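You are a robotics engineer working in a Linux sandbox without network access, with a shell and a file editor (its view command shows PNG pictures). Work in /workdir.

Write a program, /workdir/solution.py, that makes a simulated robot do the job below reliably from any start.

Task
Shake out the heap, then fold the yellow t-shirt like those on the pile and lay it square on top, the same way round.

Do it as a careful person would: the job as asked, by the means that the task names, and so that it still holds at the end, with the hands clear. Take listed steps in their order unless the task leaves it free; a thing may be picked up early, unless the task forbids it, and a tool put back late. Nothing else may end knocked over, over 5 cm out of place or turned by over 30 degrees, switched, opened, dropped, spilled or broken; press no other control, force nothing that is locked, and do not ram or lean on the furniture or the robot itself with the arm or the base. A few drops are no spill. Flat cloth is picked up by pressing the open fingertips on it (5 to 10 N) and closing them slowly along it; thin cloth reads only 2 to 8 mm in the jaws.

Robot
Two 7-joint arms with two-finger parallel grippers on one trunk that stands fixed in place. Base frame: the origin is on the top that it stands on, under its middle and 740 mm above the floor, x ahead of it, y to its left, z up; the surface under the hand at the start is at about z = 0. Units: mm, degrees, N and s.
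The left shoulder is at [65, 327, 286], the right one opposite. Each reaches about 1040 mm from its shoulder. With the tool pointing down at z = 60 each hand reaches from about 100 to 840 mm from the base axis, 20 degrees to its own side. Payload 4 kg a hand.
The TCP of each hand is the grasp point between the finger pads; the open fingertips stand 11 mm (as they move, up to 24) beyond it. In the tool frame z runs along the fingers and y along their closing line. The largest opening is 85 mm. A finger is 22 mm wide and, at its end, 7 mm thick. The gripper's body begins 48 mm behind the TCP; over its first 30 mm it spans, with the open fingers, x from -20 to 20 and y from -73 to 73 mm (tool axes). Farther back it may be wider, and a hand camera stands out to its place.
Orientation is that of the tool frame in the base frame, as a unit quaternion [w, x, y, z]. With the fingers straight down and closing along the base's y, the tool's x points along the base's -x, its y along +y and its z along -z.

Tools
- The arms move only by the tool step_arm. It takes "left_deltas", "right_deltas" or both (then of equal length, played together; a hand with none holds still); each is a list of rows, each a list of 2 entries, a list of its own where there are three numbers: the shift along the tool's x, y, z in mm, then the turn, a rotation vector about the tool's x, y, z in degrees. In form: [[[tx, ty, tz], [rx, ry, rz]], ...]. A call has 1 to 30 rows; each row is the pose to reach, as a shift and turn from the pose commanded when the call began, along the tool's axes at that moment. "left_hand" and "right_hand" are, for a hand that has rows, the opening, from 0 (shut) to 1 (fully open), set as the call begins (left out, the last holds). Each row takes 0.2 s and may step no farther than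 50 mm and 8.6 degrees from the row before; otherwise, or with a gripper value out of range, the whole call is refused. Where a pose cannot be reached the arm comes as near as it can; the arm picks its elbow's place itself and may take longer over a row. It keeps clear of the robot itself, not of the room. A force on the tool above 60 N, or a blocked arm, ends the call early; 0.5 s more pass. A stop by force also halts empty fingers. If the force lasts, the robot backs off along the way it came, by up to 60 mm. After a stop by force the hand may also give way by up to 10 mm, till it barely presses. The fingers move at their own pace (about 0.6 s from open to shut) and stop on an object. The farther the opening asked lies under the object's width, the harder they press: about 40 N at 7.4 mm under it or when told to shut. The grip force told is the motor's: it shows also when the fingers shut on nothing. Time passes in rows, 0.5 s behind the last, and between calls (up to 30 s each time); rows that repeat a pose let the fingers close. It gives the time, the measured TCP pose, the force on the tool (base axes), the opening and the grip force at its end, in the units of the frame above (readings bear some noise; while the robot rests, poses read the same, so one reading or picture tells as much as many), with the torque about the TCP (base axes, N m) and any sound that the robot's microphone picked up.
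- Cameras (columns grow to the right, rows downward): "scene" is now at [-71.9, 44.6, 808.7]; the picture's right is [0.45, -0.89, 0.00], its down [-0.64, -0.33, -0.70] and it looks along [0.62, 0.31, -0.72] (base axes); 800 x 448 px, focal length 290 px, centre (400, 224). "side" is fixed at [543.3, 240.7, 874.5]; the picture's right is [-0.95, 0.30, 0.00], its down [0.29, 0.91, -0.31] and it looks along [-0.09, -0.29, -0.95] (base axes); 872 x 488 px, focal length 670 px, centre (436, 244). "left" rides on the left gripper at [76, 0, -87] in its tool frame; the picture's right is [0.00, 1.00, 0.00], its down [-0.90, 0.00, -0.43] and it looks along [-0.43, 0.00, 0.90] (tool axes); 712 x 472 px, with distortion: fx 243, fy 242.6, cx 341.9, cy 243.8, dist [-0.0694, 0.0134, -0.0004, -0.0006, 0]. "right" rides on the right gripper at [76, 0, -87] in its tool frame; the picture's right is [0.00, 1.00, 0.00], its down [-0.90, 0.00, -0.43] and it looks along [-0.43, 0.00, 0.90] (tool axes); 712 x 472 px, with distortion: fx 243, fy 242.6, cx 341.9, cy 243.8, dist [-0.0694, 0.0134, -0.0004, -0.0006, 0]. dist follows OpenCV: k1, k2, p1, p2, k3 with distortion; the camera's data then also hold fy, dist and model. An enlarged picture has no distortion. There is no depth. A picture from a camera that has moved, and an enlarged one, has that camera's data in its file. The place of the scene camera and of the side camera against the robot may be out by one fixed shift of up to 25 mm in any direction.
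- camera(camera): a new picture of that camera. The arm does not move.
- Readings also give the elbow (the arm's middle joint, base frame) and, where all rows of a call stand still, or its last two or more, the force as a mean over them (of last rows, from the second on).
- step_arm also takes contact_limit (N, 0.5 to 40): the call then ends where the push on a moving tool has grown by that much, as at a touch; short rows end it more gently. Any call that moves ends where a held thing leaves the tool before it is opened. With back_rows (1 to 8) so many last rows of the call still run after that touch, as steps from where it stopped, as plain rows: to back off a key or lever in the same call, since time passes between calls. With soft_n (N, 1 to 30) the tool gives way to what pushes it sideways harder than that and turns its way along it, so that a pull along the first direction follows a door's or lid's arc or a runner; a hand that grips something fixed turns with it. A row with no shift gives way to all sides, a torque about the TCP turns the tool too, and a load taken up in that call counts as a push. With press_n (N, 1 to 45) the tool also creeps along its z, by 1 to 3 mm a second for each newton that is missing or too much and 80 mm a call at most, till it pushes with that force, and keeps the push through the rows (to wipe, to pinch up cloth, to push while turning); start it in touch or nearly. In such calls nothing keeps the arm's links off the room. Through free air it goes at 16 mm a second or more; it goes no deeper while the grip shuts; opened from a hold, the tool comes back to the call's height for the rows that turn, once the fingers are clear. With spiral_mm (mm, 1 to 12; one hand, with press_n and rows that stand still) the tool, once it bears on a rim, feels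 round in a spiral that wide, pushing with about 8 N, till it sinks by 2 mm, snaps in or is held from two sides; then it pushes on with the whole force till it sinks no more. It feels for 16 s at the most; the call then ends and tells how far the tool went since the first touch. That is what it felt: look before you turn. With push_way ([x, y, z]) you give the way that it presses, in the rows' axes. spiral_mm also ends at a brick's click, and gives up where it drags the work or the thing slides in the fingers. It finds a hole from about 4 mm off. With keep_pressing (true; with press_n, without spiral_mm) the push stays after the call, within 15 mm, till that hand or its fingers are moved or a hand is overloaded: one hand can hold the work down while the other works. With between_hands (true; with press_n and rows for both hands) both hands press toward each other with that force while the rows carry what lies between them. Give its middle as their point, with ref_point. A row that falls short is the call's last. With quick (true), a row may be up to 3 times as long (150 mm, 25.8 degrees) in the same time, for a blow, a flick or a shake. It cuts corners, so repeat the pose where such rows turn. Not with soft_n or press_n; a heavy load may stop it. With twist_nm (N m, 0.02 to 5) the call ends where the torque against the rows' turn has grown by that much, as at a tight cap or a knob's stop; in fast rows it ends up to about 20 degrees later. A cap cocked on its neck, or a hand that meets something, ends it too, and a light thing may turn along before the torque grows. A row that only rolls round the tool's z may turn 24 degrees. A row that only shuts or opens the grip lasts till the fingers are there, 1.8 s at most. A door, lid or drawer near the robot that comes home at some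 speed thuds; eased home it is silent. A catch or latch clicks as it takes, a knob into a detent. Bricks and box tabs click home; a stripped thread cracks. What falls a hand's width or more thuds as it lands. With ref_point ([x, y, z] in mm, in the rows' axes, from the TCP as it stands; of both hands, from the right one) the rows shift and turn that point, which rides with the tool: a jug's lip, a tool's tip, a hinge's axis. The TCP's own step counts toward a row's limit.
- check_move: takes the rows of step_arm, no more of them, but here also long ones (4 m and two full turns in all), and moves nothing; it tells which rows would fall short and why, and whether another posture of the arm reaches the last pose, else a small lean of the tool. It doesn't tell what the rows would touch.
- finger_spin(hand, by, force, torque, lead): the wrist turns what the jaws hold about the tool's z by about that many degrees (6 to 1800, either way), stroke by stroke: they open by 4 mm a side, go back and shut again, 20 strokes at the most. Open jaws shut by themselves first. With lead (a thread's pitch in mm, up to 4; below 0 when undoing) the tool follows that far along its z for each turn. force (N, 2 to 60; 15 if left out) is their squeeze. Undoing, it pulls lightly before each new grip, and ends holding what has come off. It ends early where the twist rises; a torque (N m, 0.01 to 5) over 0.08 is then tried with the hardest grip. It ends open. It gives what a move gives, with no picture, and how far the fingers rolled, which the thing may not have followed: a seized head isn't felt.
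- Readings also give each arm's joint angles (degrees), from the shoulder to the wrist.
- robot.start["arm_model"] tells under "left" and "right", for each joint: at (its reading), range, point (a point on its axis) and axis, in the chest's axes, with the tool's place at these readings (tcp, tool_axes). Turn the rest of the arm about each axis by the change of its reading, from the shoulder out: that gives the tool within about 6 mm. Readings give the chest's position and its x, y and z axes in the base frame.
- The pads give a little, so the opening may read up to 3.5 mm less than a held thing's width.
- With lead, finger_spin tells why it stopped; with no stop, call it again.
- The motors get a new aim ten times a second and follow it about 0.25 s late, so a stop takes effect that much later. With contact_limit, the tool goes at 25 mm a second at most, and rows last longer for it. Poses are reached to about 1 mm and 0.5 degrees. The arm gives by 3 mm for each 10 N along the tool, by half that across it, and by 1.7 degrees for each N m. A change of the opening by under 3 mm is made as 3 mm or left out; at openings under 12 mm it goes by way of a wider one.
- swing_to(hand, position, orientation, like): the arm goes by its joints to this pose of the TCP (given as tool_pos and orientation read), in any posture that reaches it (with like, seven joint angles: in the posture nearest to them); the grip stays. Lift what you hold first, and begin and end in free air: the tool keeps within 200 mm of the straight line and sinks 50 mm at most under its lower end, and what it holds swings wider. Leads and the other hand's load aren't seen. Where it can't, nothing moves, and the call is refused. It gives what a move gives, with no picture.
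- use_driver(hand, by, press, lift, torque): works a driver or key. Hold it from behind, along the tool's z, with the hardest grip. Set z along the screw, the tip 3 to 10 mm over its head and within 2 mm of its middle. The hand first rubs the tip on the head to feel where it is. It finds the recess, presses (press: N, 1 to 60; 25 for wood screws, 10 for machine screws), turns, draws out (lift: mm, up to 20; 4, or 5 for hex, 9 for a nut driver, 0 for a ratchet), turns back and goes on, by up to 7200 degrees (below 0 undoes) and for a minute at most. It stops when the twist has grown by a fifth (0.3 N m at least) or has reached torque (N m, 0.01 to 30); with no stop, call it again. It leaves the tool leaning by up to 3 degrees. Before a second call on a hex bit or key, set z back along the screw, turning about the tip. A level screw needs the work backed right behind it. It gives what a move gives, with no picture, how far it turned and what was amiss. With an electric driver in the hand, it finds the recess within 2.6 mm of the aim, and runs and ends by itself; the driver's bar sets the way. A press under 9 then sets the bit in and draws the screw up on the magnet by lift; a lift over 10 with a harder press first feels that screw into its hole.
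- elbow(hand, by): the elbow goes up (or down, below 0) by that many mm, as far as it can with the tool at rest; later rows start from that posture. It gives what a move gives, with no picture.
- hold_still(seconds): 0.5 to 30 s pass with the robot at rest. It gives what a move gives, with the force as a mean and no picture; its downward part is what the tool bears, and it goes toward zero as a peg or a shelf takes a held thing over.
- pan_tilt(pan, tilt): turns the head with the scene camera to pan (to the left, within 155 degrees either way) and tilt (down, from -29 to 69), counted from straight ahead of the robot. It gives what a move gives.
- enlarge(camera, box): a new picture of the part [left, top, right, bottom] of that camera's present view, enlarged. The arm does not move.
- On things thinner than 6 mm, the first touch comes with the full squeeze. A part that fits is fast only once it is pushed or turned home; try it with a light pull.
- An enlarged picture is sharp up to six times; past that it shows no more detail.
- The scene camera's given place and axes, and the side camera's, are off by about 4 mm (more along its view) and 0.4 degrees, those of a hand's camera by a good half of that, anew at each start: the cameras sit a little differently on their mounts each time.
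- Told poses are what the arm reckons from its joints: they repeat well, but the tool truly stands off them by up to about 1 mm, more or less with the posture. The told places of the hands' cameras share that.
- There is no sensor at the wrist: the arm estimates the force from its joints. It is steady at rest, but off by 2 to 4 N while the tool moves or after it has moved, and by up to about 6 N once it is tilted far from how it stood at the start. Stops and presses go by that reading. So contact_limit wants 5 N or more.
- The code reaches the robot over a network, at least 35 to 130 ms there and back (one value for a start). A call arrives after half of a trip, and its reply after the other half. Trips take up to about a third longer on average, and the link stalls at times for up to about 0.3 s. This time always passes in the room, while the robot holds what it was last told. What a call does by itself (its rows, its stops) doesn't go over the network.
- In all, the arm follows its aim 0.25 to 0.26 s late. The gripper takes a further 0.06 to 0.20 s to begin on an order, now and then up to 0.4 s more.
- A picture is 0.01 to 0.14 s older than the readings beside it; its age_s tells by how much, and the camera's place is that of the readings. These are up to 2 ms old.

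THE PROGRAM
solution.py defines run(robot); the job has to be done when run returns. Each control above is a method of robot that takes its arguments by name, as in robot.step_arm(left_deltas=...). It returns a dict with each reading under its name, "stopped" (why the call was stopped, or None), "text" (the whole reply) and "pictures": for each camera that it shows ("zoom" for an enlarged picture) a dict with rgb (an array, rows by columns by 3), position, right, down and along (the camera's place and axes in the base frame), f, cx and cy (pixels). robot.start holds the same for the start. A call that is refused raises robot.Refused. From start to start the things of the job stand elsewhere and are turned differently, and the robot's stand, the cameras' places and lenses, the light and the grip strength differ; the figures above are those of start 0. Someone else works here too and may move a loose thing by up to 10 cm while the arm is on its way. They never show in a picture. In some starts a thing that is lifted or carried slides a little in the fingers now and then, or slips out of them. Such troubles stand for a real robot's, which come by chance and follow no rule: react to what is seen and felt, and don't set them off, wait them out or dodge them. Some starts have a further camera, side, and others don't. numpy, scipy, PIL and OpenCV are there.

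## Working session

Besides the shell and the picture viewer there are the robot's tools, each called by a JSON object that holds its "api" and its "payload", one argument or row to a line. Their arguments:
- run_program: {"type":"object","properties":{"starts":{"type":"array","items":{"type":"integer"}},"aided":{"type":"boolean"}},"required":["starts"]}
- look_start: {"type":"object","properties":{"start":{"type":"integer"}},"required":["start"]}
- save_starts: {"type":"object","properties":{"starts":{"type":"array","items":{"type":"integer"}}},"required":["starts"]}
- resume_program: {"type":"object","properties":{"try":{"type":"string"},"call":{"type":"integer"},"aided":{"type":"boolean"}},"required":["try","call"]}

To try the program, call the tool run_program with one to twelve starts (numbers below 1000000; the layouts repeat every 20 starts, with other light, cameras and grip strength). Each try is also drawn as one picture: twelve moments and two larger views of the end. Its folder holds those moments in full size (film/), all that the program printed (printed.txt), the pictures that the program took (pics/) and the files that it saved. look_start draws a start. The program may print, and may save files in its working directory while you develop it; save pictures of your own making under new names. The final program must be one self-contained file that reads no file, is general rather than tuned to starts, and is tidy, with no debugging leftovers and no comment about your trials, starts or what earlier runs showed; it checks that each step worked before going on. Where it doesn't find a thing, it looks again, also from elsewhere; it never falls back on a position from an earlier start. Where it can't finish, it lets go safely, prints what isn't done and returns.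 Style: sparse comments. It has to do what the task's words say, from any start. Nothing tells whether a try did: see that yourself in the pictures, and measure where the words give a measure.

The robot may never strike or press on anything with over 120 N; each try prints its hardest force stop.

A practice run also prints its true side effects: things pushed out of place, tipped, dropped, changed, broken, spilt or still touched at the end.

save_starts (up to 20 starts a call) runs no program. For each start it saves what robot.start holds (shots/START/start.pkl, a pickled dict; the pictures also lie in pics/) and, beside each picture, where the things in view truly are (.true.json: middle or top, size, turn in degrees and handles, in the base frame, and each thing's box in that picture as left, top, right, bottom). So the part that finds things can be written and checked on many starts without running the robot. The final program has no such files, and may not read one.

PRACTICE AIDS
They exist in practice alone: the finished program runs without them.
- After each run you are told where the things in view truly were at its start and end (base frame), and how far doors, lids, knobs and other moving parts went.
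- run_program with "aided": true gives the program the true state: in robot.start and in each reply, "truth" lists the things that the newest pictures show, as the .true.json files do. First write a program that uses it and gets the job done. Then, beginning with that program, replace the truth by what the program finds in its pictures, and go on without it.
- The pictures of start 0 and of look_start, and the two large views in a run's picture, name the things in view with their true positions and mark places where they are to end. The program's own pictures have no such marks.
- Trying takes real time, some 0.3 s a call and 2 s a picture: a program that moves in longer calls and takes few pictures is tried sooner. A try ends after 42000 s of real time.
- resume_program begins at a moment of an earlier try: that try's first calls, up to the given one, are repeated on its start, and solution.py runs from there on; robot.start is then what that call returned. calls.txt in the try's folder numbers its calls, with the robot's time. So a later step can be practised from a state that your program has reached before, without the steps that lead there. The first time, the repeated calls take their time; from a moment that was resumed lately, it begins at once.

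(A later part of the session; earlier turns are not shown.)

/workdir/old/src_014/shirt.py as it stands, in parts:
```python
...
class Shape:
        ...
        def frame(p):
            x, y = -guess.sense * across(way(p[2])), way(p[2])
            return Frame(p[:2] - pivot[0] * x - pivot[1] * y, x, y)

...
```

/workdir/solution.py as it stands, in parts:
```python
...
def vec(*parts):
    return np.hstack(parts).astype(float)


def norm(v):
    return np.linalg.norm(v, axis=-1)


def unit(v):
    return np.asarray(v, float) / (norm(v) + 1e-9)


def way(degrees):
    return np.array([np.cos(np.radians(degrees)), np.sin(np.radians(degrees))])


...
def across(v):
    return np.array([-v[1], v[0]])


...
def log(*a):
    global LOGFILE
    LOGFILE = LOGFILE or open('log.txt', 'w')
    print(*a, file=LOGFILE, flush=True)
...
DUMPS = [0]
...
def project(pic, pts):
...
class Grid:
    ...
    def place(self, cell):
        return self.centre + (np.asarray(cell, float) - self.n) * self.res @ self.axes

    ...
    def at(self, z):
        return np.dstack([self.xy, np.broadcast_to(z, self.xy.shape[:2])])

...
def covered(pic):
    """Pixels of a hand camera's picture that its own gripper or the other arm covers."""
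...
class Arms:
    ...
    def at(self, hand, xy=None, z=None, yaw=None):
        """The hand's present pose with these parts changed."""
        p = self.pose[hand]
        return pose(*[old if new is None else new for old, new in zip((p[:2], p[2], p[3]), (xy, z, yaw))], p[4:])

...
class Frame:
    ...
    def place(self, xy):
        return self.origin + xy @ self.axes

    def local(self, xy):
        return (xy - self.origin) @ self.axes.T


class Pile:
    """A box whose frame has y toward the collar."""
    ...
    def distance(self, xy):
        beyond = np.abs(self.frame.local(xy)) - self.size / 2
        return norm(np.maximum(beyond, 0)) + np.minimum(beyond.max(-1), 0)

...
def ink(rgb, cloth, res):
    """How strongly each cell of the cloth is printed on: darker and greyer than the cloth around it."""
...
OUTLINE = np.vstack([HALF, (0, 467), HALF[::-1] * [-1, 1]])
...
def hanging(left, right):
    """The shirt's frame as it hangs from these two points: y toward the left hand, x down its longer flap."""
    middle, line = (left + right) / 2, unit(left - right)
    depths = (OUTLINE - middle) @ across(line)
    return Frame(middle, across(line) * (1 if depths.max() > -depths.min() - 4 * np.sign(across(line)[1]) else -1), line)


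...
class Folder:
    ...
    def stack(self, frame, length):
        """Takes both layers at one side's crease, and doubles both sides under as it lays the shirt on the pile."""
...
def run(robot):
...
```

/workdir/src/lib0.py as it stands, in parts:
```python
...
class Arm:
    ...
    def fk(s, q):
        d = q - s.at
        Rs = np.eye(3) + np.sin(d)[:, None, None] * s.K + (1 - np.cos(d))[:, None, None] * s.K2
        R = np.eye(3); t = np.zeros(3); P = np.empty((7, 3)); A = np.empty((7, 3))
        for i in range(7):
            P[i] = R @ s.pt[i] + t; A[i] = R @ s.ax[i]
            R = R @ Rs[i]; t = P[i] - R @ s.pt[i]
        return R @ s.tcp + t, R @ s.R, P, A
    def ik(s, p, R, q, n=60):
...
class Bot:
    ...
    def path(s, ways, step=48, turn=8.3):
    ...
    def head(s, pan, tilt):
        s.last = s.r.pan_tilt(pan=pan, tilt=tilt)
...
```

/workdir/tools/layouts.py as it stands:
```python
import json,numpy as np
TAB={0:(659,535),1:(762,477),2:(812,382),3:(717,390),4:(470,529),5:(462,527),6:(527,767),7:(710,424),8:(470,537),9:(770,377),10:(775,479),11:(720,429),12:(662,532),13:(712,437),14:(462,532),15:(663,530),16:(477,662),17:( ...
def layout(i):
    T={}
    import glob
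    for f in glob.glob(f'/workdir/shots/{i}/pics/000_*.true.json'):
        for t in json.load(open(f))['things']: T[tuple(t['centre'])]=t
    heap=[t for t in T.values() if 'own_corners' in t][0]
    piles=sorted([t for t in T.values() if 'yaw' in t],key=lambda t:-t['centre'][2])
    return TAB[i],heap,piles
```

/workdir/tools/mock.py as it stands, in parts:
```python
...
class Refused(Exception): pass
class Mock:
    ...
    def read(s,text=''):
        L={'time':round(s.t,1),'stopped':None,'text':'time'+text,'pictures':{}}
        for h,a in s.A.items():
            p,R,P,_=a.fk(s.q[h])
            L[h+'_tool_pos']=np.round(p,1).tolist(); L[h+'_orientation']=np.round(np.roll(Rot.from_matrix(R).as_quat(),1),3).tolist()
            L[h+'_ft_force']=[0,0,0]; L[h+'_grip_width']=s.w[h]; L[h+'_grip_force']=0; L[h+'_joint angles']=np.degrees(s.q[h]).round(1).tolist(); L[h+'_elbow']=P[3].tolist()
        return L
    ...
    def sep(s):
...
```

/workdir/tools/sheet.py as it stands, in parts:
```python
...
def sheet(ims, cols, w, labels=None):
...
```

```bash
cd /workdir && cp tools/sim.py old/sim_pbd.py && cat > tools/sim.py <<'EOF'
"Kinematic robot + geometric cloth + renderer: for logic and reach tests only."
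import sys,numpy as np,cv2,inspect; sys.path[:0]=['/workdir','/workdir/tools']
import solution as S
from mock import Mock,Refused,Rot
from layouts import layout
class Sim(Mock):
    def __init__(s,i,slips=()):
        super().__init__(i%20); s.rng=np.random.default_rng(i); s.slips=list(slips); s.start.pop('truth')
        (a,b),heap,piles=layout(i%20); m=i%20 in(6,16)
        s.N=np.array([S.way(45+90*k) for k in range(4)]); s.o=S.vec(a,900 if m else 800-b,800-a if m else 900,b)
        p=piles[0]; s.pile=S.Pile(*p['centre'][:2],p['yaw']+90,202,230,36); s.top=41
        r=11.; gx,gy=np.meshgrid(np.arange(-26,26),np.arange(0,44)); cells=[(x,y) for x,y in zip(gx.ravel(),gy.ravel()) if cv2.pointPolygonTest(S.OUTLINE.astype(np.float32),(float((x+.5)*r),float((y+.5)*r)),False)>0]
        idx={}; s.Q=np.array([[idx.setdefault((x+i_,y+j),len(idx)) for i_,j in((0,0),(1,0),(1,1),(0,1))] for x,y in cells])
        s.M=np.array(list(idx),float)*r; c=s.M[s.Q].mean(1); s.ink=(np.abs(c[:,0])<45)&(c[:,1]>255)&(c[:,1]<345)&(np.arange(len(c))%2==0)
        ang=s.rng.uniform(0,6.3); R=np.array([[np.cos(ang),np.sin(ang)],[-np.sin(ang),np.cos(ang)]]); P=(s.M-s.rng.uniform((-100,120),(100,350)))@R
        tri=lambda v,w:np.abs((v+w)%(4*w)-2*w)-w
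        s.X=np.c_[tri(P,72)+heap['centre'][:2],np.full(len(P),30.)]; s.layer=s.rng.random(len(P)); s.held={}; s.heap=True; s.film=[]; s.chain=None; s.face=1; s.packet=False; s.done=False
        s.base={c:s.start['pictures'][c] for c in('scene','left','right')}; s.rays={}; s.mingap=999; s.maxsw=0
    def tipframe(s,h):
        p,R,_,_=s.A[h].fk(s.q[h]); return p+R[:,2]*24,R
    def cloth(s):
        if not s.held or s.packet: return
        hs=[h for h in S.HANDS if h in s.held]; t=np.array([s.tipframe(h)[0] for h in hs]); m=np.array([s.held[h] for h in hs]); head=t.mean(0)
        if s.chain is None:
            if t[:,2].min()<115: return
            if len(hs)==1:
                d=s.M-m[0]; s.r=S.norm(d); tail=s.r.argmax()
                if abs(m[0,0])>200 and s.rng.random()<.25: tail=S.norm(s.M-(-np.sign(m[0,0])*275,371)).argmin()
                s.r=np.minimum(s.r,s.r[tail]-.3*S.norm(s.M-s.M[tail])).clip(0); b=d@S.across(S.unit(d[tail])); s.lat=55*np.sin(b/90)*np.minimum(1,(s.r[tail]+20-s.r)/110)*np.minimum(1,s.r/150+.1); s.flap=np.ones(len(d)); s.r*=.97
            else:
                hung=S.hanging(*m); x,y=hung.local(s.M).T; s.r=(np.abs(x)-19).clip(0); s.lat=y; s.flap=np.sign(x+1e-6); s.sense=hung.sense
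            away=S.unit((s.X[s.r.argmax()]-head)[:2]); s.chain=head+np.arange(0,s.r.max()+20,10)[:,None]*S.vec(away,0)
        C=s.chain; old=C[0].copy()
        for k in np.linspace(0,1,8)[1:]:
            C[0]=old+(head-old)*k
            for j in range(1,len(C)):
                z=max(C[j-1,2]-10,2); h=np.sqrt(max(100-(C[j-1,2]-z)**2,0)); v=C[j,:2]-C[j-1,:2]
                if S.norm(v)<1e-3: v=(old-head)[:2]+1e-6
                if len(hs)==2: n=S.across(S.unit((t[0]-t[1])[:2])); v=n*(np.sign(v@n) or 1)
                C[j]=S.vec(C[j-1,:2]+S.unit(v)*h,z)
        if len(hs)==2 and head[2]<60:
            n=S.across(S.unit((t[0]-t[1])[:2])); n*=np.sign((C[-1]-head)[:2]@n); C[:]=S.vec(head[:2],2)+np.arange(len(C))[:,None]*10*S.vec(n,0)
        tr=S.unit((C[-1]-C[0])[:2]+1e-6); U=S.unit((t[0]-t[1])[:2]) if len(hs)==2 else S.across(tr)
        s.X=np.stack([np.interp(s.r,np.arange(len(C))*10,C[:,j]) for j in range(3)],1)+s.lat[:,None]*S.vec(U,0); s.heap=False
        s.layer=s.flap*(s.sense*np.sign(S.across(tr)@U)*s.face) if len(hs)==2 else s.rng.random(len(s.M))
    def close(s,h,w):
        t,R=s.tipframe(h); loc=(s.X-t)@R
        ids=np.flatnonzero((np.abs(loc[:,0])<13)&(np.abs(loc[:,1])<w/2+2)&(loc[:,2]<(70 if s.heap else 16))&(loc[:,2]>-30))
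        if not len(ids): s.w[h]=0.; S.log('      mock miss',h,t); return
        s.packet='stack' in [f.function for f in inspect.stack()]
        ids=ids[s.layer[ids]>=s.layer[ids].max()-1e-6]; n=ids[S.norm(loc[ids,:2]).argmin()]
        s.held[h]=S.vec(s.rng.choice([-1,1])*s.rng.uniform(20,100),s.rng.uniform(60,160)) if s.heap else s.M[n]; s.w[h]=4.; s.chain=None
        P=s.X[s.Q[(s.Q==n).any(1)][0]]; s.face=np.sign(np.cross(P[2]-P[0],P[3]-P[1])[2]) or 1
        if 'take_tail' in [f.function for f in inspect.stack()]:
            c=S.OUTLINE[S.norm(S.OUTLINE-s.held[h]).argmin()]; s.held[h]=c+S.unit(S.vec(0,238)-c)*25
        S.log('      mock grip',h,s.held[h],len(ids),'face',s.face)
    def drop(s,h):
        if s.held.pop(h,None) is None: return
        s.chain=None
        if s.packet:
            s.packet=False; s.held={}; t=s.tipframe(h)[0]; tri=lambda v,w:np.abs((v-w)%(4*w)-2*w)-w
            if s.pile.distance(t[:2])<30 and t[2]<100: s.X=np.c_[s.pile.frame.place(np.c_[tri(s.M[:,0],103),np.abs(s.M[:,1]-238)-119]),np.full(len(s.M),56.)]; s.layer=(s.M[:,1]>238)+2.*(np.abs(s.M[:,0])<103); s.done=True; s.top=63
        elif not s.held and s.X[:,2].max()>20:
            z=s.X[:,2]; s.X[:,:2]+=np.c_[np.sin(z/37),np.cos(z/29)]*np.minimum(z-2,45)[:,None]; s.X[:,2]=np.minimum(z,12)
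    def taut(s):
        if len(s.held)<2 or s.packet: return -1e9
        return S.norm(s.tipframe('left')[0]-s.tipframe('right')[0])-S.norm(s.held['left']-s.held['right'])
    def elbow(s,hand,by):
        a=s.A[hand]; q=s.q[hand]; p,R,P,_=a.fk(q); z0=P[3][2]
        for _ in range(60):
            t,M,P,A=a.fk(q); n=np.linalg.svd(np.vstack([np.cross(A,t-P).T,300*A.T]))[2][-1]
            c=[a.ik(p,Rot.from_matrix(R),q+k*.04*n) for k in(1,-1)]; c=[x for x,e in c if e<1.5]
            best=max(c+[q],key=lambda x:a.fk(x)[2][3][2])
            if best is q or a.fk(best)[2][3][2]>z0+by: break
            q=best
        s.t+=1+np.degrees(np.abs(q-s.q[hand])).max()/40; s.q[hand]=q; return s.read()
    def step_arm(s,**kw):
        hs=[h for h in s.A if h+'_deltas' in kw]; n=len(kw[hs[0]+'_deltas']); assert 1<=n<=30
        k=3 if kw.get('quick') else 1; txt=''; stop=None
        assert not(kw.get('quick') and ('press_n' in kw or 'contact_limit' in kw))
        base={h:s.A[h].fk(s.q[h])[:2] for h in hs}; prev={h:(np.zeros(3),Rot.identity()) for h in hs}; shut=[]
        for h in s.A:
            if h+'_hand' in kw:
                assert h in hs and 0<=kw[h+'_hand']<=1
                if kw[h+'_hand']==0: shut.append(h)
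                else: s.w[h]=85*kw[h+'_hand']; s.drop(h)
        for h in shut:
            if h not in s.held: s.close(h,s.w[h])
        for i in range(n):
            dt=.2
            for h in hs:
                t,r=kw[h+'_deltas'][i]; t=np.array(t); r=Rot.from_rotvec(r,degrees=True); d=np.linalg.norm(t-prev[h][0])
                if d>50*k or np.degrees((prev[h][1].inv()*r).magnitude())>8.6*k: s.bad.append((round(s.t),'REFUSED')); raise Refused(f'row {i} {d} {np.degrees((prev[h][1].inv()*r).magnitude())}')
                if 'contact_limit' in kw: dt=max(dt,d/25)
                prev[h]=(t,r); p,R=base[h]; q0=s.q[h].copy()
                q,e=s.A[h].ik(p+R@t,Rot.from_matrix(R)*r,q0); dq=np.degrees(np.abs(q-q0)).max(); dt=max(dt,dq/60); s.q[h]=q; s.maxsw=max(s.maxsw,abs(np.degrees(q[2])))
                if dq>18 and 'fast' not in txt: txt+=f'\n{h} fast {dq:.0f}'
                if e>3 and 'short' not in txt: txt+=f'\n{h} short row {i} by {e:.0f} q {np.degrees(q).round()}'
                tip=s.tipframe(h)[0]
                if s.pile.distance(tip[:2])<14 and tip[2]<40 or tip[2]<-6: txt+=f'\n{h} HITS at {tip}'
            s.cloth(); s.t+=dt
            d,m=s.sep(); s.mingap=min(s.mingap,d)
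            if (d<0 or m<0) and 'close' not in txt: txt+=f'\nrow {i} close: arms {d:.0f} mast {m:.0f}'
            if 'contact_limit' in kw and s.taut()>-5: stop='touch'; break
            if 'contact_limit' in kw and len(hs)==1 and not s.held and s.w[hs[0]]==0 and s.pile.distance(s.tipframe(hs[0])[0][:2])<0 and s.tipframe(hs[0])[0][2]<41:
                h=hs[0]; p,R=s.A[h].fk(s.q[h])[:2]; s.q[h],_=s.A[h].ik(S.vec(p[:2],65),Rot.from_matrix(R),s.q[h]); stop='touch'; txt=''; break
            if s.taut()>60: txt+=f'\nTORN {s.taut():.0f}'; s.drop('left'); s.w['left']=0.
            if s.slips and s.t>s.slips[0] and s.held: s.slips.pop(0); h=s.rng.choice(list(s.held)); s.drop(h); s.w[h]=0.; stop='left the tool'; break
        if txt: s.bad.append((round(s.t),txt))
        s.t+=.5; L=s.read(txt); L['stopped']=stop
        return L
    def render(s,pic,cam):
        H,W=pic['rgb'].shape[:2]
        if cam not in s.rays:
            uv=np.stack(np.meshgrid(np.arange(W)+.5,np.arange(H)+.5),-1).reshape(-1,1,2).astype(np.float32)
            K=np.array([[pic['f'],0,pic['cx']],[0,pic.get('fy',pic['f']),pic['cy']],[0,0,1]]); s.rays[cam]=cv2.undistortPoints(uv,K,np.array([0]*5 if pic.get('dist') is None else pic['dist'],float)).reshape(H,W,2)
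        r=s.rays[cam]; C=np.array(pic['position']); D=r[...,:1]*pic['right']+r[...,1:]*pic['down']+pic['along']; at=lambda z:C[:2]+D[...,:2]*((z-C[2])/np.minimum(D[...,2:],-1e-3))
        im=np.where(((s.o-at(0)@s.N.T).min(-1)>0)[...,None],[200,203,200],s.rng.normal(0,12,(H,W,1))+[150,125,130]).clip(0,255).astype(np.uint8)
        for z in(8,22,36): im[s.pile.distance(at(z))<0]=(235,175,40)
        l=s.pile.frame.local(at(36)); im[(S.norm(l-(0,-50))<32)&(np.sin(l[...,0]/3)>0)]=(150,140,100)
        u,v=S.project(pic,s.X); P=s.X[s.Q]; nrm=np.cross(P[:,2]-P[:,0],P[:,3]-P[:,1]); front=((C-P[:,0])*nrm).sum(1)>0
        for j in np.argsort(np.maximum(P[:,:,2].mean(1)-14,0)*1e3+s.layer[s.Q].mean(1)):
            q=s.Q[j]
            if u[q].min()<-2000: continue
            cv2.fillConvexPoly(im,(np.c_[u[q]-.5,v[q]-.5]*8).astype(np.int32),(130,130,110) if front[j] and s.ink[j] else (240,180,42) if front[j] else (236,176,40),8,3)
        im[S.covered(pic)>0]=30; return cv2.GaussianBlur(im,(0,0),.7)
    def camera(s,camera):
        pic=dict(s.base[camera])
        for k in('position','right','down','along'): pic[k]=np.array(pic[k],float)
        if camera!='scene':
            p,R,_,_=s.A[camera].fk(s.q[camera]); pic.update(position=p+R@[76,0,-87],right=R@[0,1,0],down=R@[-.903,0,-.43],along=R@[-.43,0,.903])
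        pic['rgb']=s.render(pic,camera)
        if not s.film or s.film[-1][0]!=round(s.t):
            top=dict(position=S.vec(380,100,1500),right=S.vec(0,-1,0),down=S.vec(-1,0,0),along=S.vec(0,0,-1),f=380,cx=150,cy=130,rgb=np.zeros((260,300,3),np.uint8)); s.film.append((round(s.t),s.render(top,'top')[...,::-1]))
        return {'pictures':{camera:pic},'text':''}
if __name__=='__main__':
    import os,traceback,time; from sheet import sheet
    cv2.setNumThreads(1)
    for a in sys.argv[1:]:
        i,*slips=map(int,a.split(',')); os.makedirs(f'/tmp/m{i}',exist_ok=True); os.chdir(f'/tmp/m{i}'); S.LOGFILE=None; S.DUMPS[0]=0; S.SNAP=False; m=Sim(i,slips); t0=time.time()
        try: S.run(m)
        except Exception: traceback.print_exc(limit=-4)
        cv2.imwrite('film.png',sheet([f for _,f in m.film],6,300,[t for t,_ in m.film]))
        print(i,'DONE' if m.done else 'no','t',round(m.t),'cpu',round(time.time()-t0),'gap',round(m.mingap),'sw',round(m.maxsw),[x.strip() for x in open('log.txt') if 'LOST' in x],str(m.bad)[:300],flush=True)
EOF
export OMP_NUM_THREADS=1 OPENBLAS_NUM_THREADS=1; (timeout 400 python tools/sim.py 0 > /tmp/a.txt 2>&1 &  timeout 400 python tools/sim.py 1 > /tmp/b.txt 2>&1; wait); cat /tmp/a.txt /tmp/b.txt; grep -v '^  #' /tmp/m0/log.txt | cut -c1-220
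```

```text
Not done: the shirt is not folded and stacked
0 no t 265 cpu 18 gap 76 sw 68 [] [(128, '\nleft fast 21'), (181, '\nleft fast 18')]
Not done: the shirt is not folded and stacked
1 no t 286 cpu 19 gap 76 sw 71 [] []
pile [329. 371.] 149 [201. 229.] 36.0 table [662. 266. 440. 536.] 45.0
      mock miss left [590. 211. 450.]
felt [329. 371.  41.] [0. 0. 0.]
      mock grip right [34. 71.] 1 face -1.0
plan tail right right 0.0 [190. -50.] 15
   sight 1 [312. -17.]
      mock grip right [-252.  360.] 1 face 1.0
plan tail right left 0.0 [630. 120.] -155
   sight 2 [467.  44.]
      mock grip left [161.  20.] 1 face 1.0
plan ends right 0.2 [320. -70.] 5 1.0
span 502
   sight 3 [479. -56.]
   neck 0.0
   ink 0
shirt fit 0.95 [153.  19.] [-213.  382.] up False [200. 387.] [245. 361.] [135. 421.] [155.  21.]e [-213.  382.]right
   pairs 1.8[200. 387.][-213.  382.]1
      mock grip left [198. 385.] 11 face -1.0
span 445
   sight 4 [445.   2.]
   neck 0.0
   ink 1271
shirt fit 0.93 [200. 387.] [-213.  382.] up True [155.  21.] [-155.   21.] [155.  75.] [-155.   75.] [245. 361.]e [-245.  361.]e
   waist True [0.0, 0.0, 1.0, 1.0, 0.0, 0.0, 1.0]
   halve 0.0 2.8 5.7
      mock grip left [143. 242.] 6 face 1.0
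      mock grip right [-143.  242.] 6 face 1.0
span 280
pile now [329. 371.] 149.0 [201. 229.] 36.0
   sight 5 [456. -13.]
   ink 2826
   halved [520. -89.] 129 length 223 mark 49.0 sides [227. 218.] [1.0, 1.0, 0.0, -0.0]
   neck 0.0
   ink 2826
   pairs 0.8[200. 387.][-200.  387.]1
      mock grip left [198. 385.] 8 face 1.0
      mock grip right [-198.  385.] 12 face 1.0
span 400
   sight 6 [448.  17.]
   neck 4.0
   ink 4051
shirt fit 0.94 [200. 387.] [-200.  387.] up True [155.  21.] [-155.   21.] [155.  75.] [-155.   75.] [245. 361.]e [-245.  361.]e
   waist True [0.0, 0.0, 1.0, 1.0, 0.0, 0.0, 1.0]
   halve 0.0 3.3 6.1
      mock grip left [143. 242.] 6 face 1.0
      mock grip right [-143.  242.] 6 face 1.0
span 280
pile now [329. 371.] 149.0 [201. 229.] 36.0
   sight 7 [403. -60.]
   ink 2931
   halved [ 489. -108.] 150 length 222 mark 49.0 sides [225. 220.] [1.0, 1.0, 0.0, -0.0]
   neck 0.0
   ink 2931
   pairs 1.0[200. 387.][-200.  387.]1
      mock grip left [198. 385.] 8 face 1.0
      mock grip right [-198.  385.] 12 face 1.0
span 400
   sight 8 [445.   2.]
   neck 4.0
   ink 4105
shirt fit 0.94 [200. 387.] [-200.  387.] up True [155.  21.] [-155.   21.] [155.  75.] [-155.   75.] [245. 361.]e [-245.  361.]e
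   waist True [0.0, 0.0, 1.0, 1.0, 0.0, 0.0, 1.0]
   halve 0.0 3.8 6.3
      mock grip left [143. 242.] 6 face 1.0
      mock grip right [-143.  242.] 6 face 1.0
span 280
pile now [329. 371.] 149.0 [201. 229.] 36.0
   sight 9 [453. -26.]
   ink 2862
   halved [530. -89.] 140 length 222 mark 50.0 sides [223. 220.] [1.0, 1.0, 0.0, -0.0]
   neck 0.0
   ink 2862
   pairs 0.4[200. 387.][-200.  387.]1
      mock grip left [198. 385.] 8 face 1.0
      mock grip right [-198.  385.] 12 face 1.0
span 400
   sight 10 [445.   2.]
   neck 4.0
   ink 4135
```

```bash
cd /workdir && python - <<'EOF'
import re
p='tools/sim.py'; t=open(p).read()
t=t.replace("s.r=(np.abs(x)-19).clip(0);","s.r=np.abs(x)-19;")
t=t.replace("+s.lat[:,None]*S.vec(U,0); s.heap=False","+s.lat[:,None]*S.vec(U,0)+np.minimum(s.r,0)[:,None]*S.vec(tr,0); s.heap=False")
open(p,'w').write(t)
EOF
cat > tools/allsim.sh <<'EOF'
#!/bin/bash
# usage: allsim.sh list...
export OMP_NUM_THREADS=1 OPENBLAS_NUM_THREADS=1
cd /workdir; printf '%s\n' "$@" | xargs -P2 -n1 python tools/sim.py 2>&1 | grep -v '^Not done' | cut -c1-420
EOF
chmod +x tools/allsim.sh; tools/allsim.sh $(seq 0 19)
```

```text
1 DONE t 134 cpu 9 gap 48 sw 55 [] [(130, '\nleft fast 19')]
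0 DONE t 161 cpu 11 gap 51 sw 118 [] [(128, '\nleft fast 21')]
2 DONE t 160 cpu 11 gap 51 sw 44 [] []
3 no t 258 cpu 15 gap 120 sw 57 ['LOST the heap could not be taken', 'LOST the cloth could not be pinched', 'LOST the cloth could not be pinched', 'LOST the cloth could not be pinched', 'LOST the cloth could not be pinched', 'LOST the cloth could not be pinched', 'LOST the cloth could not be pinched', 'LOST the cloth could not be pinched', 'LOST the cloth could not be pinched'] [(23, '\nleft HITS at [267. 421.  30.]'
4 DONE t 292 cpu 17 gap 29 sw 47 ['LOST the arms would meet'] []
5 DONE t 191 cpu 12 gap 27 sw 108 [] [(185, '\nleft fast 23'), (190, '\nleft fast 19')]
6 no t 17 cpu 8 gap 183 sw 20 [] []
7 DONE t 163 cpu 11 gap 51 sw 58 [] []
8 DONE t 161 cpu 11 gap 30 sw 171 [] [(148, '\nleft fast 18'), (156, '\nleft fast 31'), (160, '\nleft fast 18')]
9 no t 255 cpu 14 gap 134 sw 61 ['LOST the heap could not be taken', 'LOST the cloth could not be pinched', 'LOST the cloth could not be pinched', 'LOST the cloth could not be pinched', 'LOST the cloth could not be pinched', 'LOST the cloth could not be pinched', 'LOST the cloth could not be pinched', 'LOST the cloth could not be pinched', 'LOST the cloth could not be pinched'] [(22, '\nleft HITS at [315. 524.  30.]'
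10 no t 264 cpu 15 gap 66 sw 58 ['LOST the heap could not be taken', 'LOST the cloth could not be pinched', 'LOST the cloth could not be pinched', 'LOST the cloth could not be pinched', 'LOST the cloth could not be pinched', 'LOST the cloth could not be pinched', 'LOST the cloth could not be pinched', 'LOST the cloth could not be pinched', 'LOST the cloth could not be pinched'] [(24, '\nright HITS at [364. 378.  30.]
11 DONE t 164 cpu 10 gap 51 sw 52 [] []
13 DONE t 163 cpu 10 gap 51 sw 46 [] []
12 no t 257 cpu 15 gap 110 sw 55 ['LOST the heap could not be taken', 'LOST the cloth could not be pinched', 'LOST the cloth could not be pinched', 'LOST the cloth could not be pinched', 'LOST the cloth could not be pinched', 'LOST the cloth could not be pinched', 'LOST the cloth could not be pinched', 'LOST the cloth could not be pinched', 'LOST the cloth could not be pinched'] [(24, '\nright HITS at [331. 280.  30.
14 no t 272 cpu 15 gap 125 sw 54 ['LOST the heap could not be taken', 'LOST the cloth could not be pinched', 'LOST the cloth could not be pinched', 'LOST the cloth could not be pinched', 'LOST the cloth could not be pinched', 'LOST the cloth could not be pinched', 'LOST the cloth could not be pinched', 'LOST the cloth could not be pinched', 'LOST the cloth could not be pinched'] [(22, '\nright HITS at [215. 146.  30.
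15 DONE t 251 cpu 15 gap 51 sw 78 [] [(30, '\nright fast 18'), (249, '\nleft fast 25')]
16 DONE t 169 cpu 12 gap 69 sw 58 [] []
17 no t 268 cpu 16 gap 132 sw 51 ['LOST the heap could not be taken', 'LOST the cloth could not be pinched', 'LOST the cloth could not be pinched', 'LOST the cloth could not be pinched', 'LOST the cloth could not be pinched', 'LOST the cloth could not be pinched', 'LOST the cloth could not be pinched', 'LOST the cloth could not be pinched', 'LOST the cloth could not be pinched'] [(22, '\nright HITS at [234. 157.  30.
18 DONE t 187 cpu 14 gap 51 sw 51 [] []
19 no t 17 cpu 8 gap 183 sw 20 [] []
```

```bash
cd /workdir && for i in 3 10 6 19 4; do echo == $i; grep -v '^  #' /tmp/m$i/log.txt | cut -c1-260 | head -$([ $i = 4 ] && echo 40 || echo 7); done
```

```text
== 3
pile [538. 203.] 0 [138. 137.] 32.0 table [718. 412. 440. 392.] 45.0
      mock miss left [590. 211. 450.]
felt [537. 204.   8.] [0. 0. 0.]
      mock miss left [267. 421.  62.]
      mock miss left [267. 421.  30.]
LOST the heap could not be taken
   sight 1 [261. 424.]
== 10
pile [662. 170.] -90 [139. 139.] 30.0 table [776. 322. 440. 478.] 45.0
      mock miss left [590. 211. 450.]
felt [661. 170.   8.] [0. 0. 0.]
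      mock miss right [364. 378.  62.]
      mock miss right [364. 378.  30.]
LOST the heap could not be taken
   sight 1 [359. 391.]
== 6
== 19
== 4
pile [188. 134.] 108 [201. 230.] 34.0 table [470. 272. 892. 530.] 45.0
      mock miss left [590. 211. 450.]
felt [188. 134.  41.] [0. 0. 0.]
      mock grip right [-35. 135.] 1 face 1.0
plan tail right right 0.0 [ 220. -250.] 40
   sight 1 [ 317. -169.]
      mock grip right [135. 418.] 1 face 1.0
plan tail right left 0.3 [510. 170.] -115
   sight 2 [434.   7.]
      mock grip left [-161.   20.] 1 face 1.0
plan ends right 0.8 [340. -80.] 0 1.0
span 474
   sight 3 [500. -80.]
   neck 0.0
   ink 3034
shirt fit 0.97 [159.  37.] [-141.  421.] up True [135. 421.] [155.  21.]e [-141.  421.]right
   waist False [0.0, 0.0, 0.0, 0.0, 1.0, 0.88, 0.08]
   pairs
plan tail right left 1.0 [660.  70.] -140
   sight 4 [522. -46.]
      mock grip left [-161.   20.] 1 face 1.0
plan ends left 0.9 [340. -10.] 0 1.0
span 473
   sight 5 [500. -10.]
   neck 0.0
   ink 2861
shirt fit 0.96 [159.  37.] [-141.  421.] up True [-245.  361.] [135. 421.] [159.  37.]left
   waist False [0.0, 0.0, 0.0, 0.0, 1.0, 0.28, 0.58]
   pairs 24.8[135. 421.][-245.  361.]1
   gap -12.880173895566884 {'left': array([ 538.,  -99.,   88., -118.,   -0.,   -0.]), 'right': array([ 442., -280.,  200.,   62.,    0.,    0.])} {'left': array([ 538.,  -99.,    4., -118.,   -0.,   -0.]), 'right': array([ 442., -280.,    4.,   62.,    0.,   
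LOST the arms would meet
   sight 6 [437. -35.]
      mock grip right [-176.   33.] 6 face 1.0
plan tail right right 0.2 [200. -10.] -60
   sight 7 [ 263. -119.]
      mock grip right [252. 360.] 1 face 1.0
plan tail right left 0.6 [660.  80.] -135
   sight 8 [533. -47.]
      mock grip left [-161.   20.] 1 face 1.0
plan ends right 1.7 [360. -70.] -5 1.0
```

```bash
cd /workdir && for i in 8 0; do echo == $i; grep -n 'pile \|stack' /tmp/m$i/log.txt | grep -v 'pile now' | cut -c1-330 | tail -22; done
```

```text
== 8
11:pile [214. 202.] 137 [201. 229.] 36.0 table [470. 266. 696. 536.] 45.0
13:  #11 t=13.0 work/feel_pile 13 L[217. 199.  95.] F[0. 0. 0.] w0.0 q[ 20.  19. -24. 138.  13.  34. -15.] R[ 431. -503.  354.] F[0. 0. 0.] w85.0 q[-21.  13.   6.  83.  -1.  84.   2.]  
14:  #12 t=14.8 work/feel_pile 2 L[218. 199.  65.] F[0. 0. 0.] w0.0 q[ 23.  26. -21. 138.  18.  29. -20.] STOP touch 
16:  #13 t=16.3 work/feel_pile 5 L[218. 199. 274.] F[0. 0. 0.] w0.0 q[  8.  -3. -30. 116.  -1.  77.   2.]  
108:  #80 t=121.7 measure_pile/view_pile 5 R[ 432. -503.  354.] F[0. 0. 0.] w36.0 q[ 10.  16.  47.  84. -12.  86.  13.]  
109:  #81 t=124.2 measure_pile/view_pile 10 L[146. 111. 364.] F[0. 0. 0.] w85.0 q[ 44. -12. -18. 106.  -4.  84.   7.]  
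111:  #83 t=125.9 measure_pile/view_pile 6 L[292. 285. 364.] F[0. 0. 0.] w85.0 q[ 22. -12.   8. 107.   2.  84.  -3.]  
120:   stack 12.3 side -1 gap 27 [442.  15.   0. -50.   3.  -4.] [ 554. -118.    0.  -50.   -3.    4.] | [ 84. 170. 239. -43.  13. -12.] [211.  51. 239. -43. -13.  12.] | [226. 321.  61. -43.  -8. -35.] [351. 200.  61. -43. -13.  12.]
121:  #88 t=129.3 stack/pinch 7 L[441.  17. 224.] F[0. 0. 0.] w38.0 q[34. 26. -6. 89.  2. 60.  9.] R[ 556. -120.  224.] F[0. 0. 0.] w38.0 q[ 35.  37.  27.  72. -21.  77. -57.]  
123:  #90 t=132.4 stack/pinch 5 L[441.  17.  31.] F[0. 0. 0.] w38.0 q[ 36.  43.  -5. 102.   4.  31.   8.] R[ 556. -120.   31.] F[0. 0. 0.] w38.0 q[ 21.  50.   1.  84.  -7.  48. -65.]  
124:  #91 t=133.3 stack/pinch 2 L[441.  17.  31.] F[0. 0. 0.] w38.0 q[ 36.  43.  -5. 102.   4.  31.   8.] R[ 556. -120.   31.] F[0. 0. 0.] w38.0 q[ 21.  50.   1.  84.  -7.  48. -65.]  
127:  #92 t=134.4 stack/pinch 3 L[441.  17.  31.] F[0. 0. 0.] w4.0 q[ 36.  43.  -5. 102.   4.  31.   8.] R[ 556. -120.   31.] F[0. 0. 0.] w4.0 q[ 21.  50.   1.  84.  -7.  48. -65.]  
128:  #93 t=135.1 stack/pinch 1 L[441.  17.  37.] F[0. 0. 0.] w4.0 q[ 35.  42.  -5. 102.   4.  31.   8.] R[ 556. -120.   37.] F[0. 0. 0.] w4.0 q[ 21.  49.   1.  84.  -7.  49. -65.]  
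129:  #94 t=139.8 advance/stack 21 L[224. 330. 452.] F[0. 0. 0.] w4.0 q[ 25. -32.  19. 102.  -0.  95.  35.] R[357. 196. 452.] F[0. 0. 0.] w4.0 q[  50.   38.   -7.   30.  -13.  102. -102.]  
130:  #95 t=144.5 advance/stack 21 L[ 79. 175. 262.] F[0. 0. 0.] w4.0 q[ 12. -51. -27. 136. -24.  74.  13.] R[217.  46. 262.] F[0. 0. 0.] w4.0 q[ 46.  14. -10. 102. -17.  62. -90.]  
131:  #96 t=148.7 advance/stack 18 L[229. 335.  82.] F[0. 0. 0.] w4.0 q[-78.  46. -54. 137.  15.  38.  57.] R[356. 194.  84.] F[0. 0. 0.] w4.0 q[ 48.  51.  -7.  73. -15.  56. -87.]  NOTE ['left fast 18']
132:  #97 t=149.4 stack/release 1 L[229. 335.  82.] F[0. 0. 0.] w28.0 q[-78.  46. -54. 137.  15.  38.  57.] R[356. 194.  84.] F[0. 0. 0.] w28.0 q[ 48.  51.  -7.  73. -15.  56. -87.]  
133:  #98 t=150.7 stack/release 4 L[211. 394. 172.] F[0. 0. 0.] w28.0 q[-98.  36. -66. 126.   7.  64.  68.] R[415. 180. 175.] F[0. 0. 0.] w28.0 q[ 44.  49.  -6.  59. -14.  73. -86.]  
134:  #99 t=153.2 stacked/view_pile 10 R[ 432. -503.  354.] F[0. 0. 0.] w28.0 q[-18.  13.  10.  83.  -2.  84.   2.]  
135:  #100 t=156.7 stacked/view_pile 13 L[146. 111. 364.] F[0. 0. 0.] w85.0 q[-103.   12. -169.  106.    2.   84.    2.]  NOTE ['left fast 31']
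137:  #102 t=158.4 stacked/view_pile 6 L[291. 285. 364.] F[0. 0. 0.] w85.0 q[-124.   14. -144.  106.    9.   84.  -10.]  
139:stack [-0.  2.] -0.0 [201. 236.] 54.0 mark [ -1. -63.] out 1
== 0
11:pile [329. 371.] 149 [201. 229.] 36.0 table [662. 266. 440. 536.] 45.0
13:  #11 t=12.6 work/feel_pile 11 L[329. 371.  95.] F[0. 0. 0.] w0.0 q[ -9.  18.   0. 135.  -0.  27.   0.] R[ 431. -503.  354.] F[0. 0. 0.] w85.0 q[-21.  13.   6.  83.  -1.  84.   2.]  
14:  #12 t=14.4 work/feel_pile 2 L[329. 371.  65.] F[0. 0. 0.] w0.0 q[ -9.  24.   0. 137.  -0.  19.   0.] STOP touch 
16:  #13 t=15.9 work/feel_pile 5 L[329. 371. 274.] F[0. 0. 0.] w0.0 q[ -9.  -2.   0. 115.  -0.  67.   0.]  
108:  #80 t=124.7 measure_pile/view_pile 5 R[ 431. -503.  354.] F[0. 0. 0.] w36.0 q[-15.  13.  14.  83.  -3.  84.   3.]  
109:  #81 t=128.1 measure_pile/view_pile 12 L[290. 275. 364.] F[0. 0. 0.] w85.0 q[ 65. -26.  28. 113.  17.  79. -27.]  NOTE ['left fast 21']
111:  #83 t=129.6 measure_pile/view_pile 5 L[264. 451. 364.] F[0. 0. 0.] w85.0 q[ 45. -33.  35. 114.  27.  86. -44.]  
120:   stack 5.7 side 1 gap 29 [321. -29.   0. -50.   3.  -4.] [ 433. -162.    0.  -50.   -3.    4.] | [324. 504. 239. -31.   7.  -4.] [468. 405. 239. -31.  10.  32.] | [221. 332.  61. -31.  -9. -31.] [369. 240.  61. -31.  -7.   4.]
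121:  #88 t=133.4 stack/pinch 7 L[320. -28. 224.] F[0. 0. 0.] w38.0 q[ 80.  21.  35. 100. -14.  58.  10.] R[ 435. -164.  224.] F[0. 0. 0.] w38.0 q[ 17.  20.  -4.  99.  -4.  63. -69.]  
123:  #90 t=136.7 stack/pinch 5 L[320. -27.  31.] F[0. 0. 0.] w38.0 q[ 56.  39.   2. 112.  -2.  24.  -2.] R[ 434. -164.   31.] F[0. 0. 0.] w38.0 q[ 17.  39.  -4. 112.  -4.  31. -67.]  
124:  #91 t=137.6 stack/pinch 2 L[320. -27.  31.] F[0. 0. 0.] w38.0 q[ 56.  39.   2. 112.  -2.  24.  -2.] R[ 434. -164.   31.] F[0. 0. 0.] w38.0 q[ 17.  39.  -4. 112.  -4.  31. -67.]  
127:  #92 t=138.7 stack/pinch 3 L[320. -27.  31.] F[0. 0. 0.] w4.0 q[ 56.  39.   2. 112.  -2.  24.  -2.] R[ 434. -164.   31.] F[0. 0. 0.] w4.0 q[ 17.  39.  -4. 112.  -4.  31. -67.]  
128:  #93 t=139.4 stack/pinch 1 L[320. -28.  37.] F[0. 0. 0.] w4.0 q[ 56.  38.   2. 112.  -2.  25.  -2.] R[ 434. -164.   37.] F[0. 0. 0.] w4.0 q[ 17.  38.  -4. 112.  -4.  32. -67.]  
129:  #94 t=143.9 advance/stack 20 L[211. 324. 453.] F[0. 0. 0.] w4.0 q[ 41. -30.  16.  99.   8. 102.   7.] R[360. 220. 452.] F[0. 0. 0.] w4.0 q[ 54.  37. -11.  31.  -1.  96. -93.]  
130:  #95 t=147.2 advance/stack 14 L[321. 506. 263.] F[0. 0. 0.] w4.0 q[ 64. -29.  79. 115.  25.  67.  36.] R[463. 392. 259.] F[0. 0. 0.] w4.0 q[ 55.  56. -10.  35.   0.  56. -89.]  
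131:  #96 t=149.9 advance/stack 11 L[224. 344.  81.] F[0. 0. 0.] w4.0 q[ 94. -50. 116. 140.  30.  43.  27.] R[371. 238.  85.] F[0. 0. 0.] w4.0 q[ 54.  58. -10.  54.   0.  68. -90.]  
132:  #97 t=150.6 stack/release 1 L[224. 344.  81.] F[0. 0. 0.] w28.0 q[ 94. -50. 116. 140.  30.  43.  27.] R[371. 238.  85.] F[0. 0. 0.] w28.0 q[ 54.  58. -10.  54.   0.  68. -90.]  
133:  #98 t=151.9 stack/release 4 L[165. 347. 172.] F[0. 0. 0.] w28.0 q[ 67. -39.  90. 140.  14.  61.  38.] R[401. 184. 176.] F[0. 0. 0.] w28.0 q[ 48.  50. -11.  56.   0.  76. -86.]  
134:  #99 t=154.4 stacked/view_pile 10 R[ 432. -503.  354.] F[0. 0. 0.] w28.0 q[-21.  13.   6.  83.  -1.  84.   2.]  
135:  #100 t=156.7 stacked/view_pile 8 L[291. 275. 364.] F[0. 0. 0.] w85.0 q[ 34. -21.  12. 113.   6.  76. -10.]  
137:  #102 t=158.2 stacked/view_pile 5 L[264. 451. 364.] F[0. 0. 0.] w85.0 q[ 16. -24.  26. 113.  15.  78. -24.]  
139:stack [-0.  2.] -0.1 [200. 236.] 54.0 mark [ -1. -61.] out 1
```

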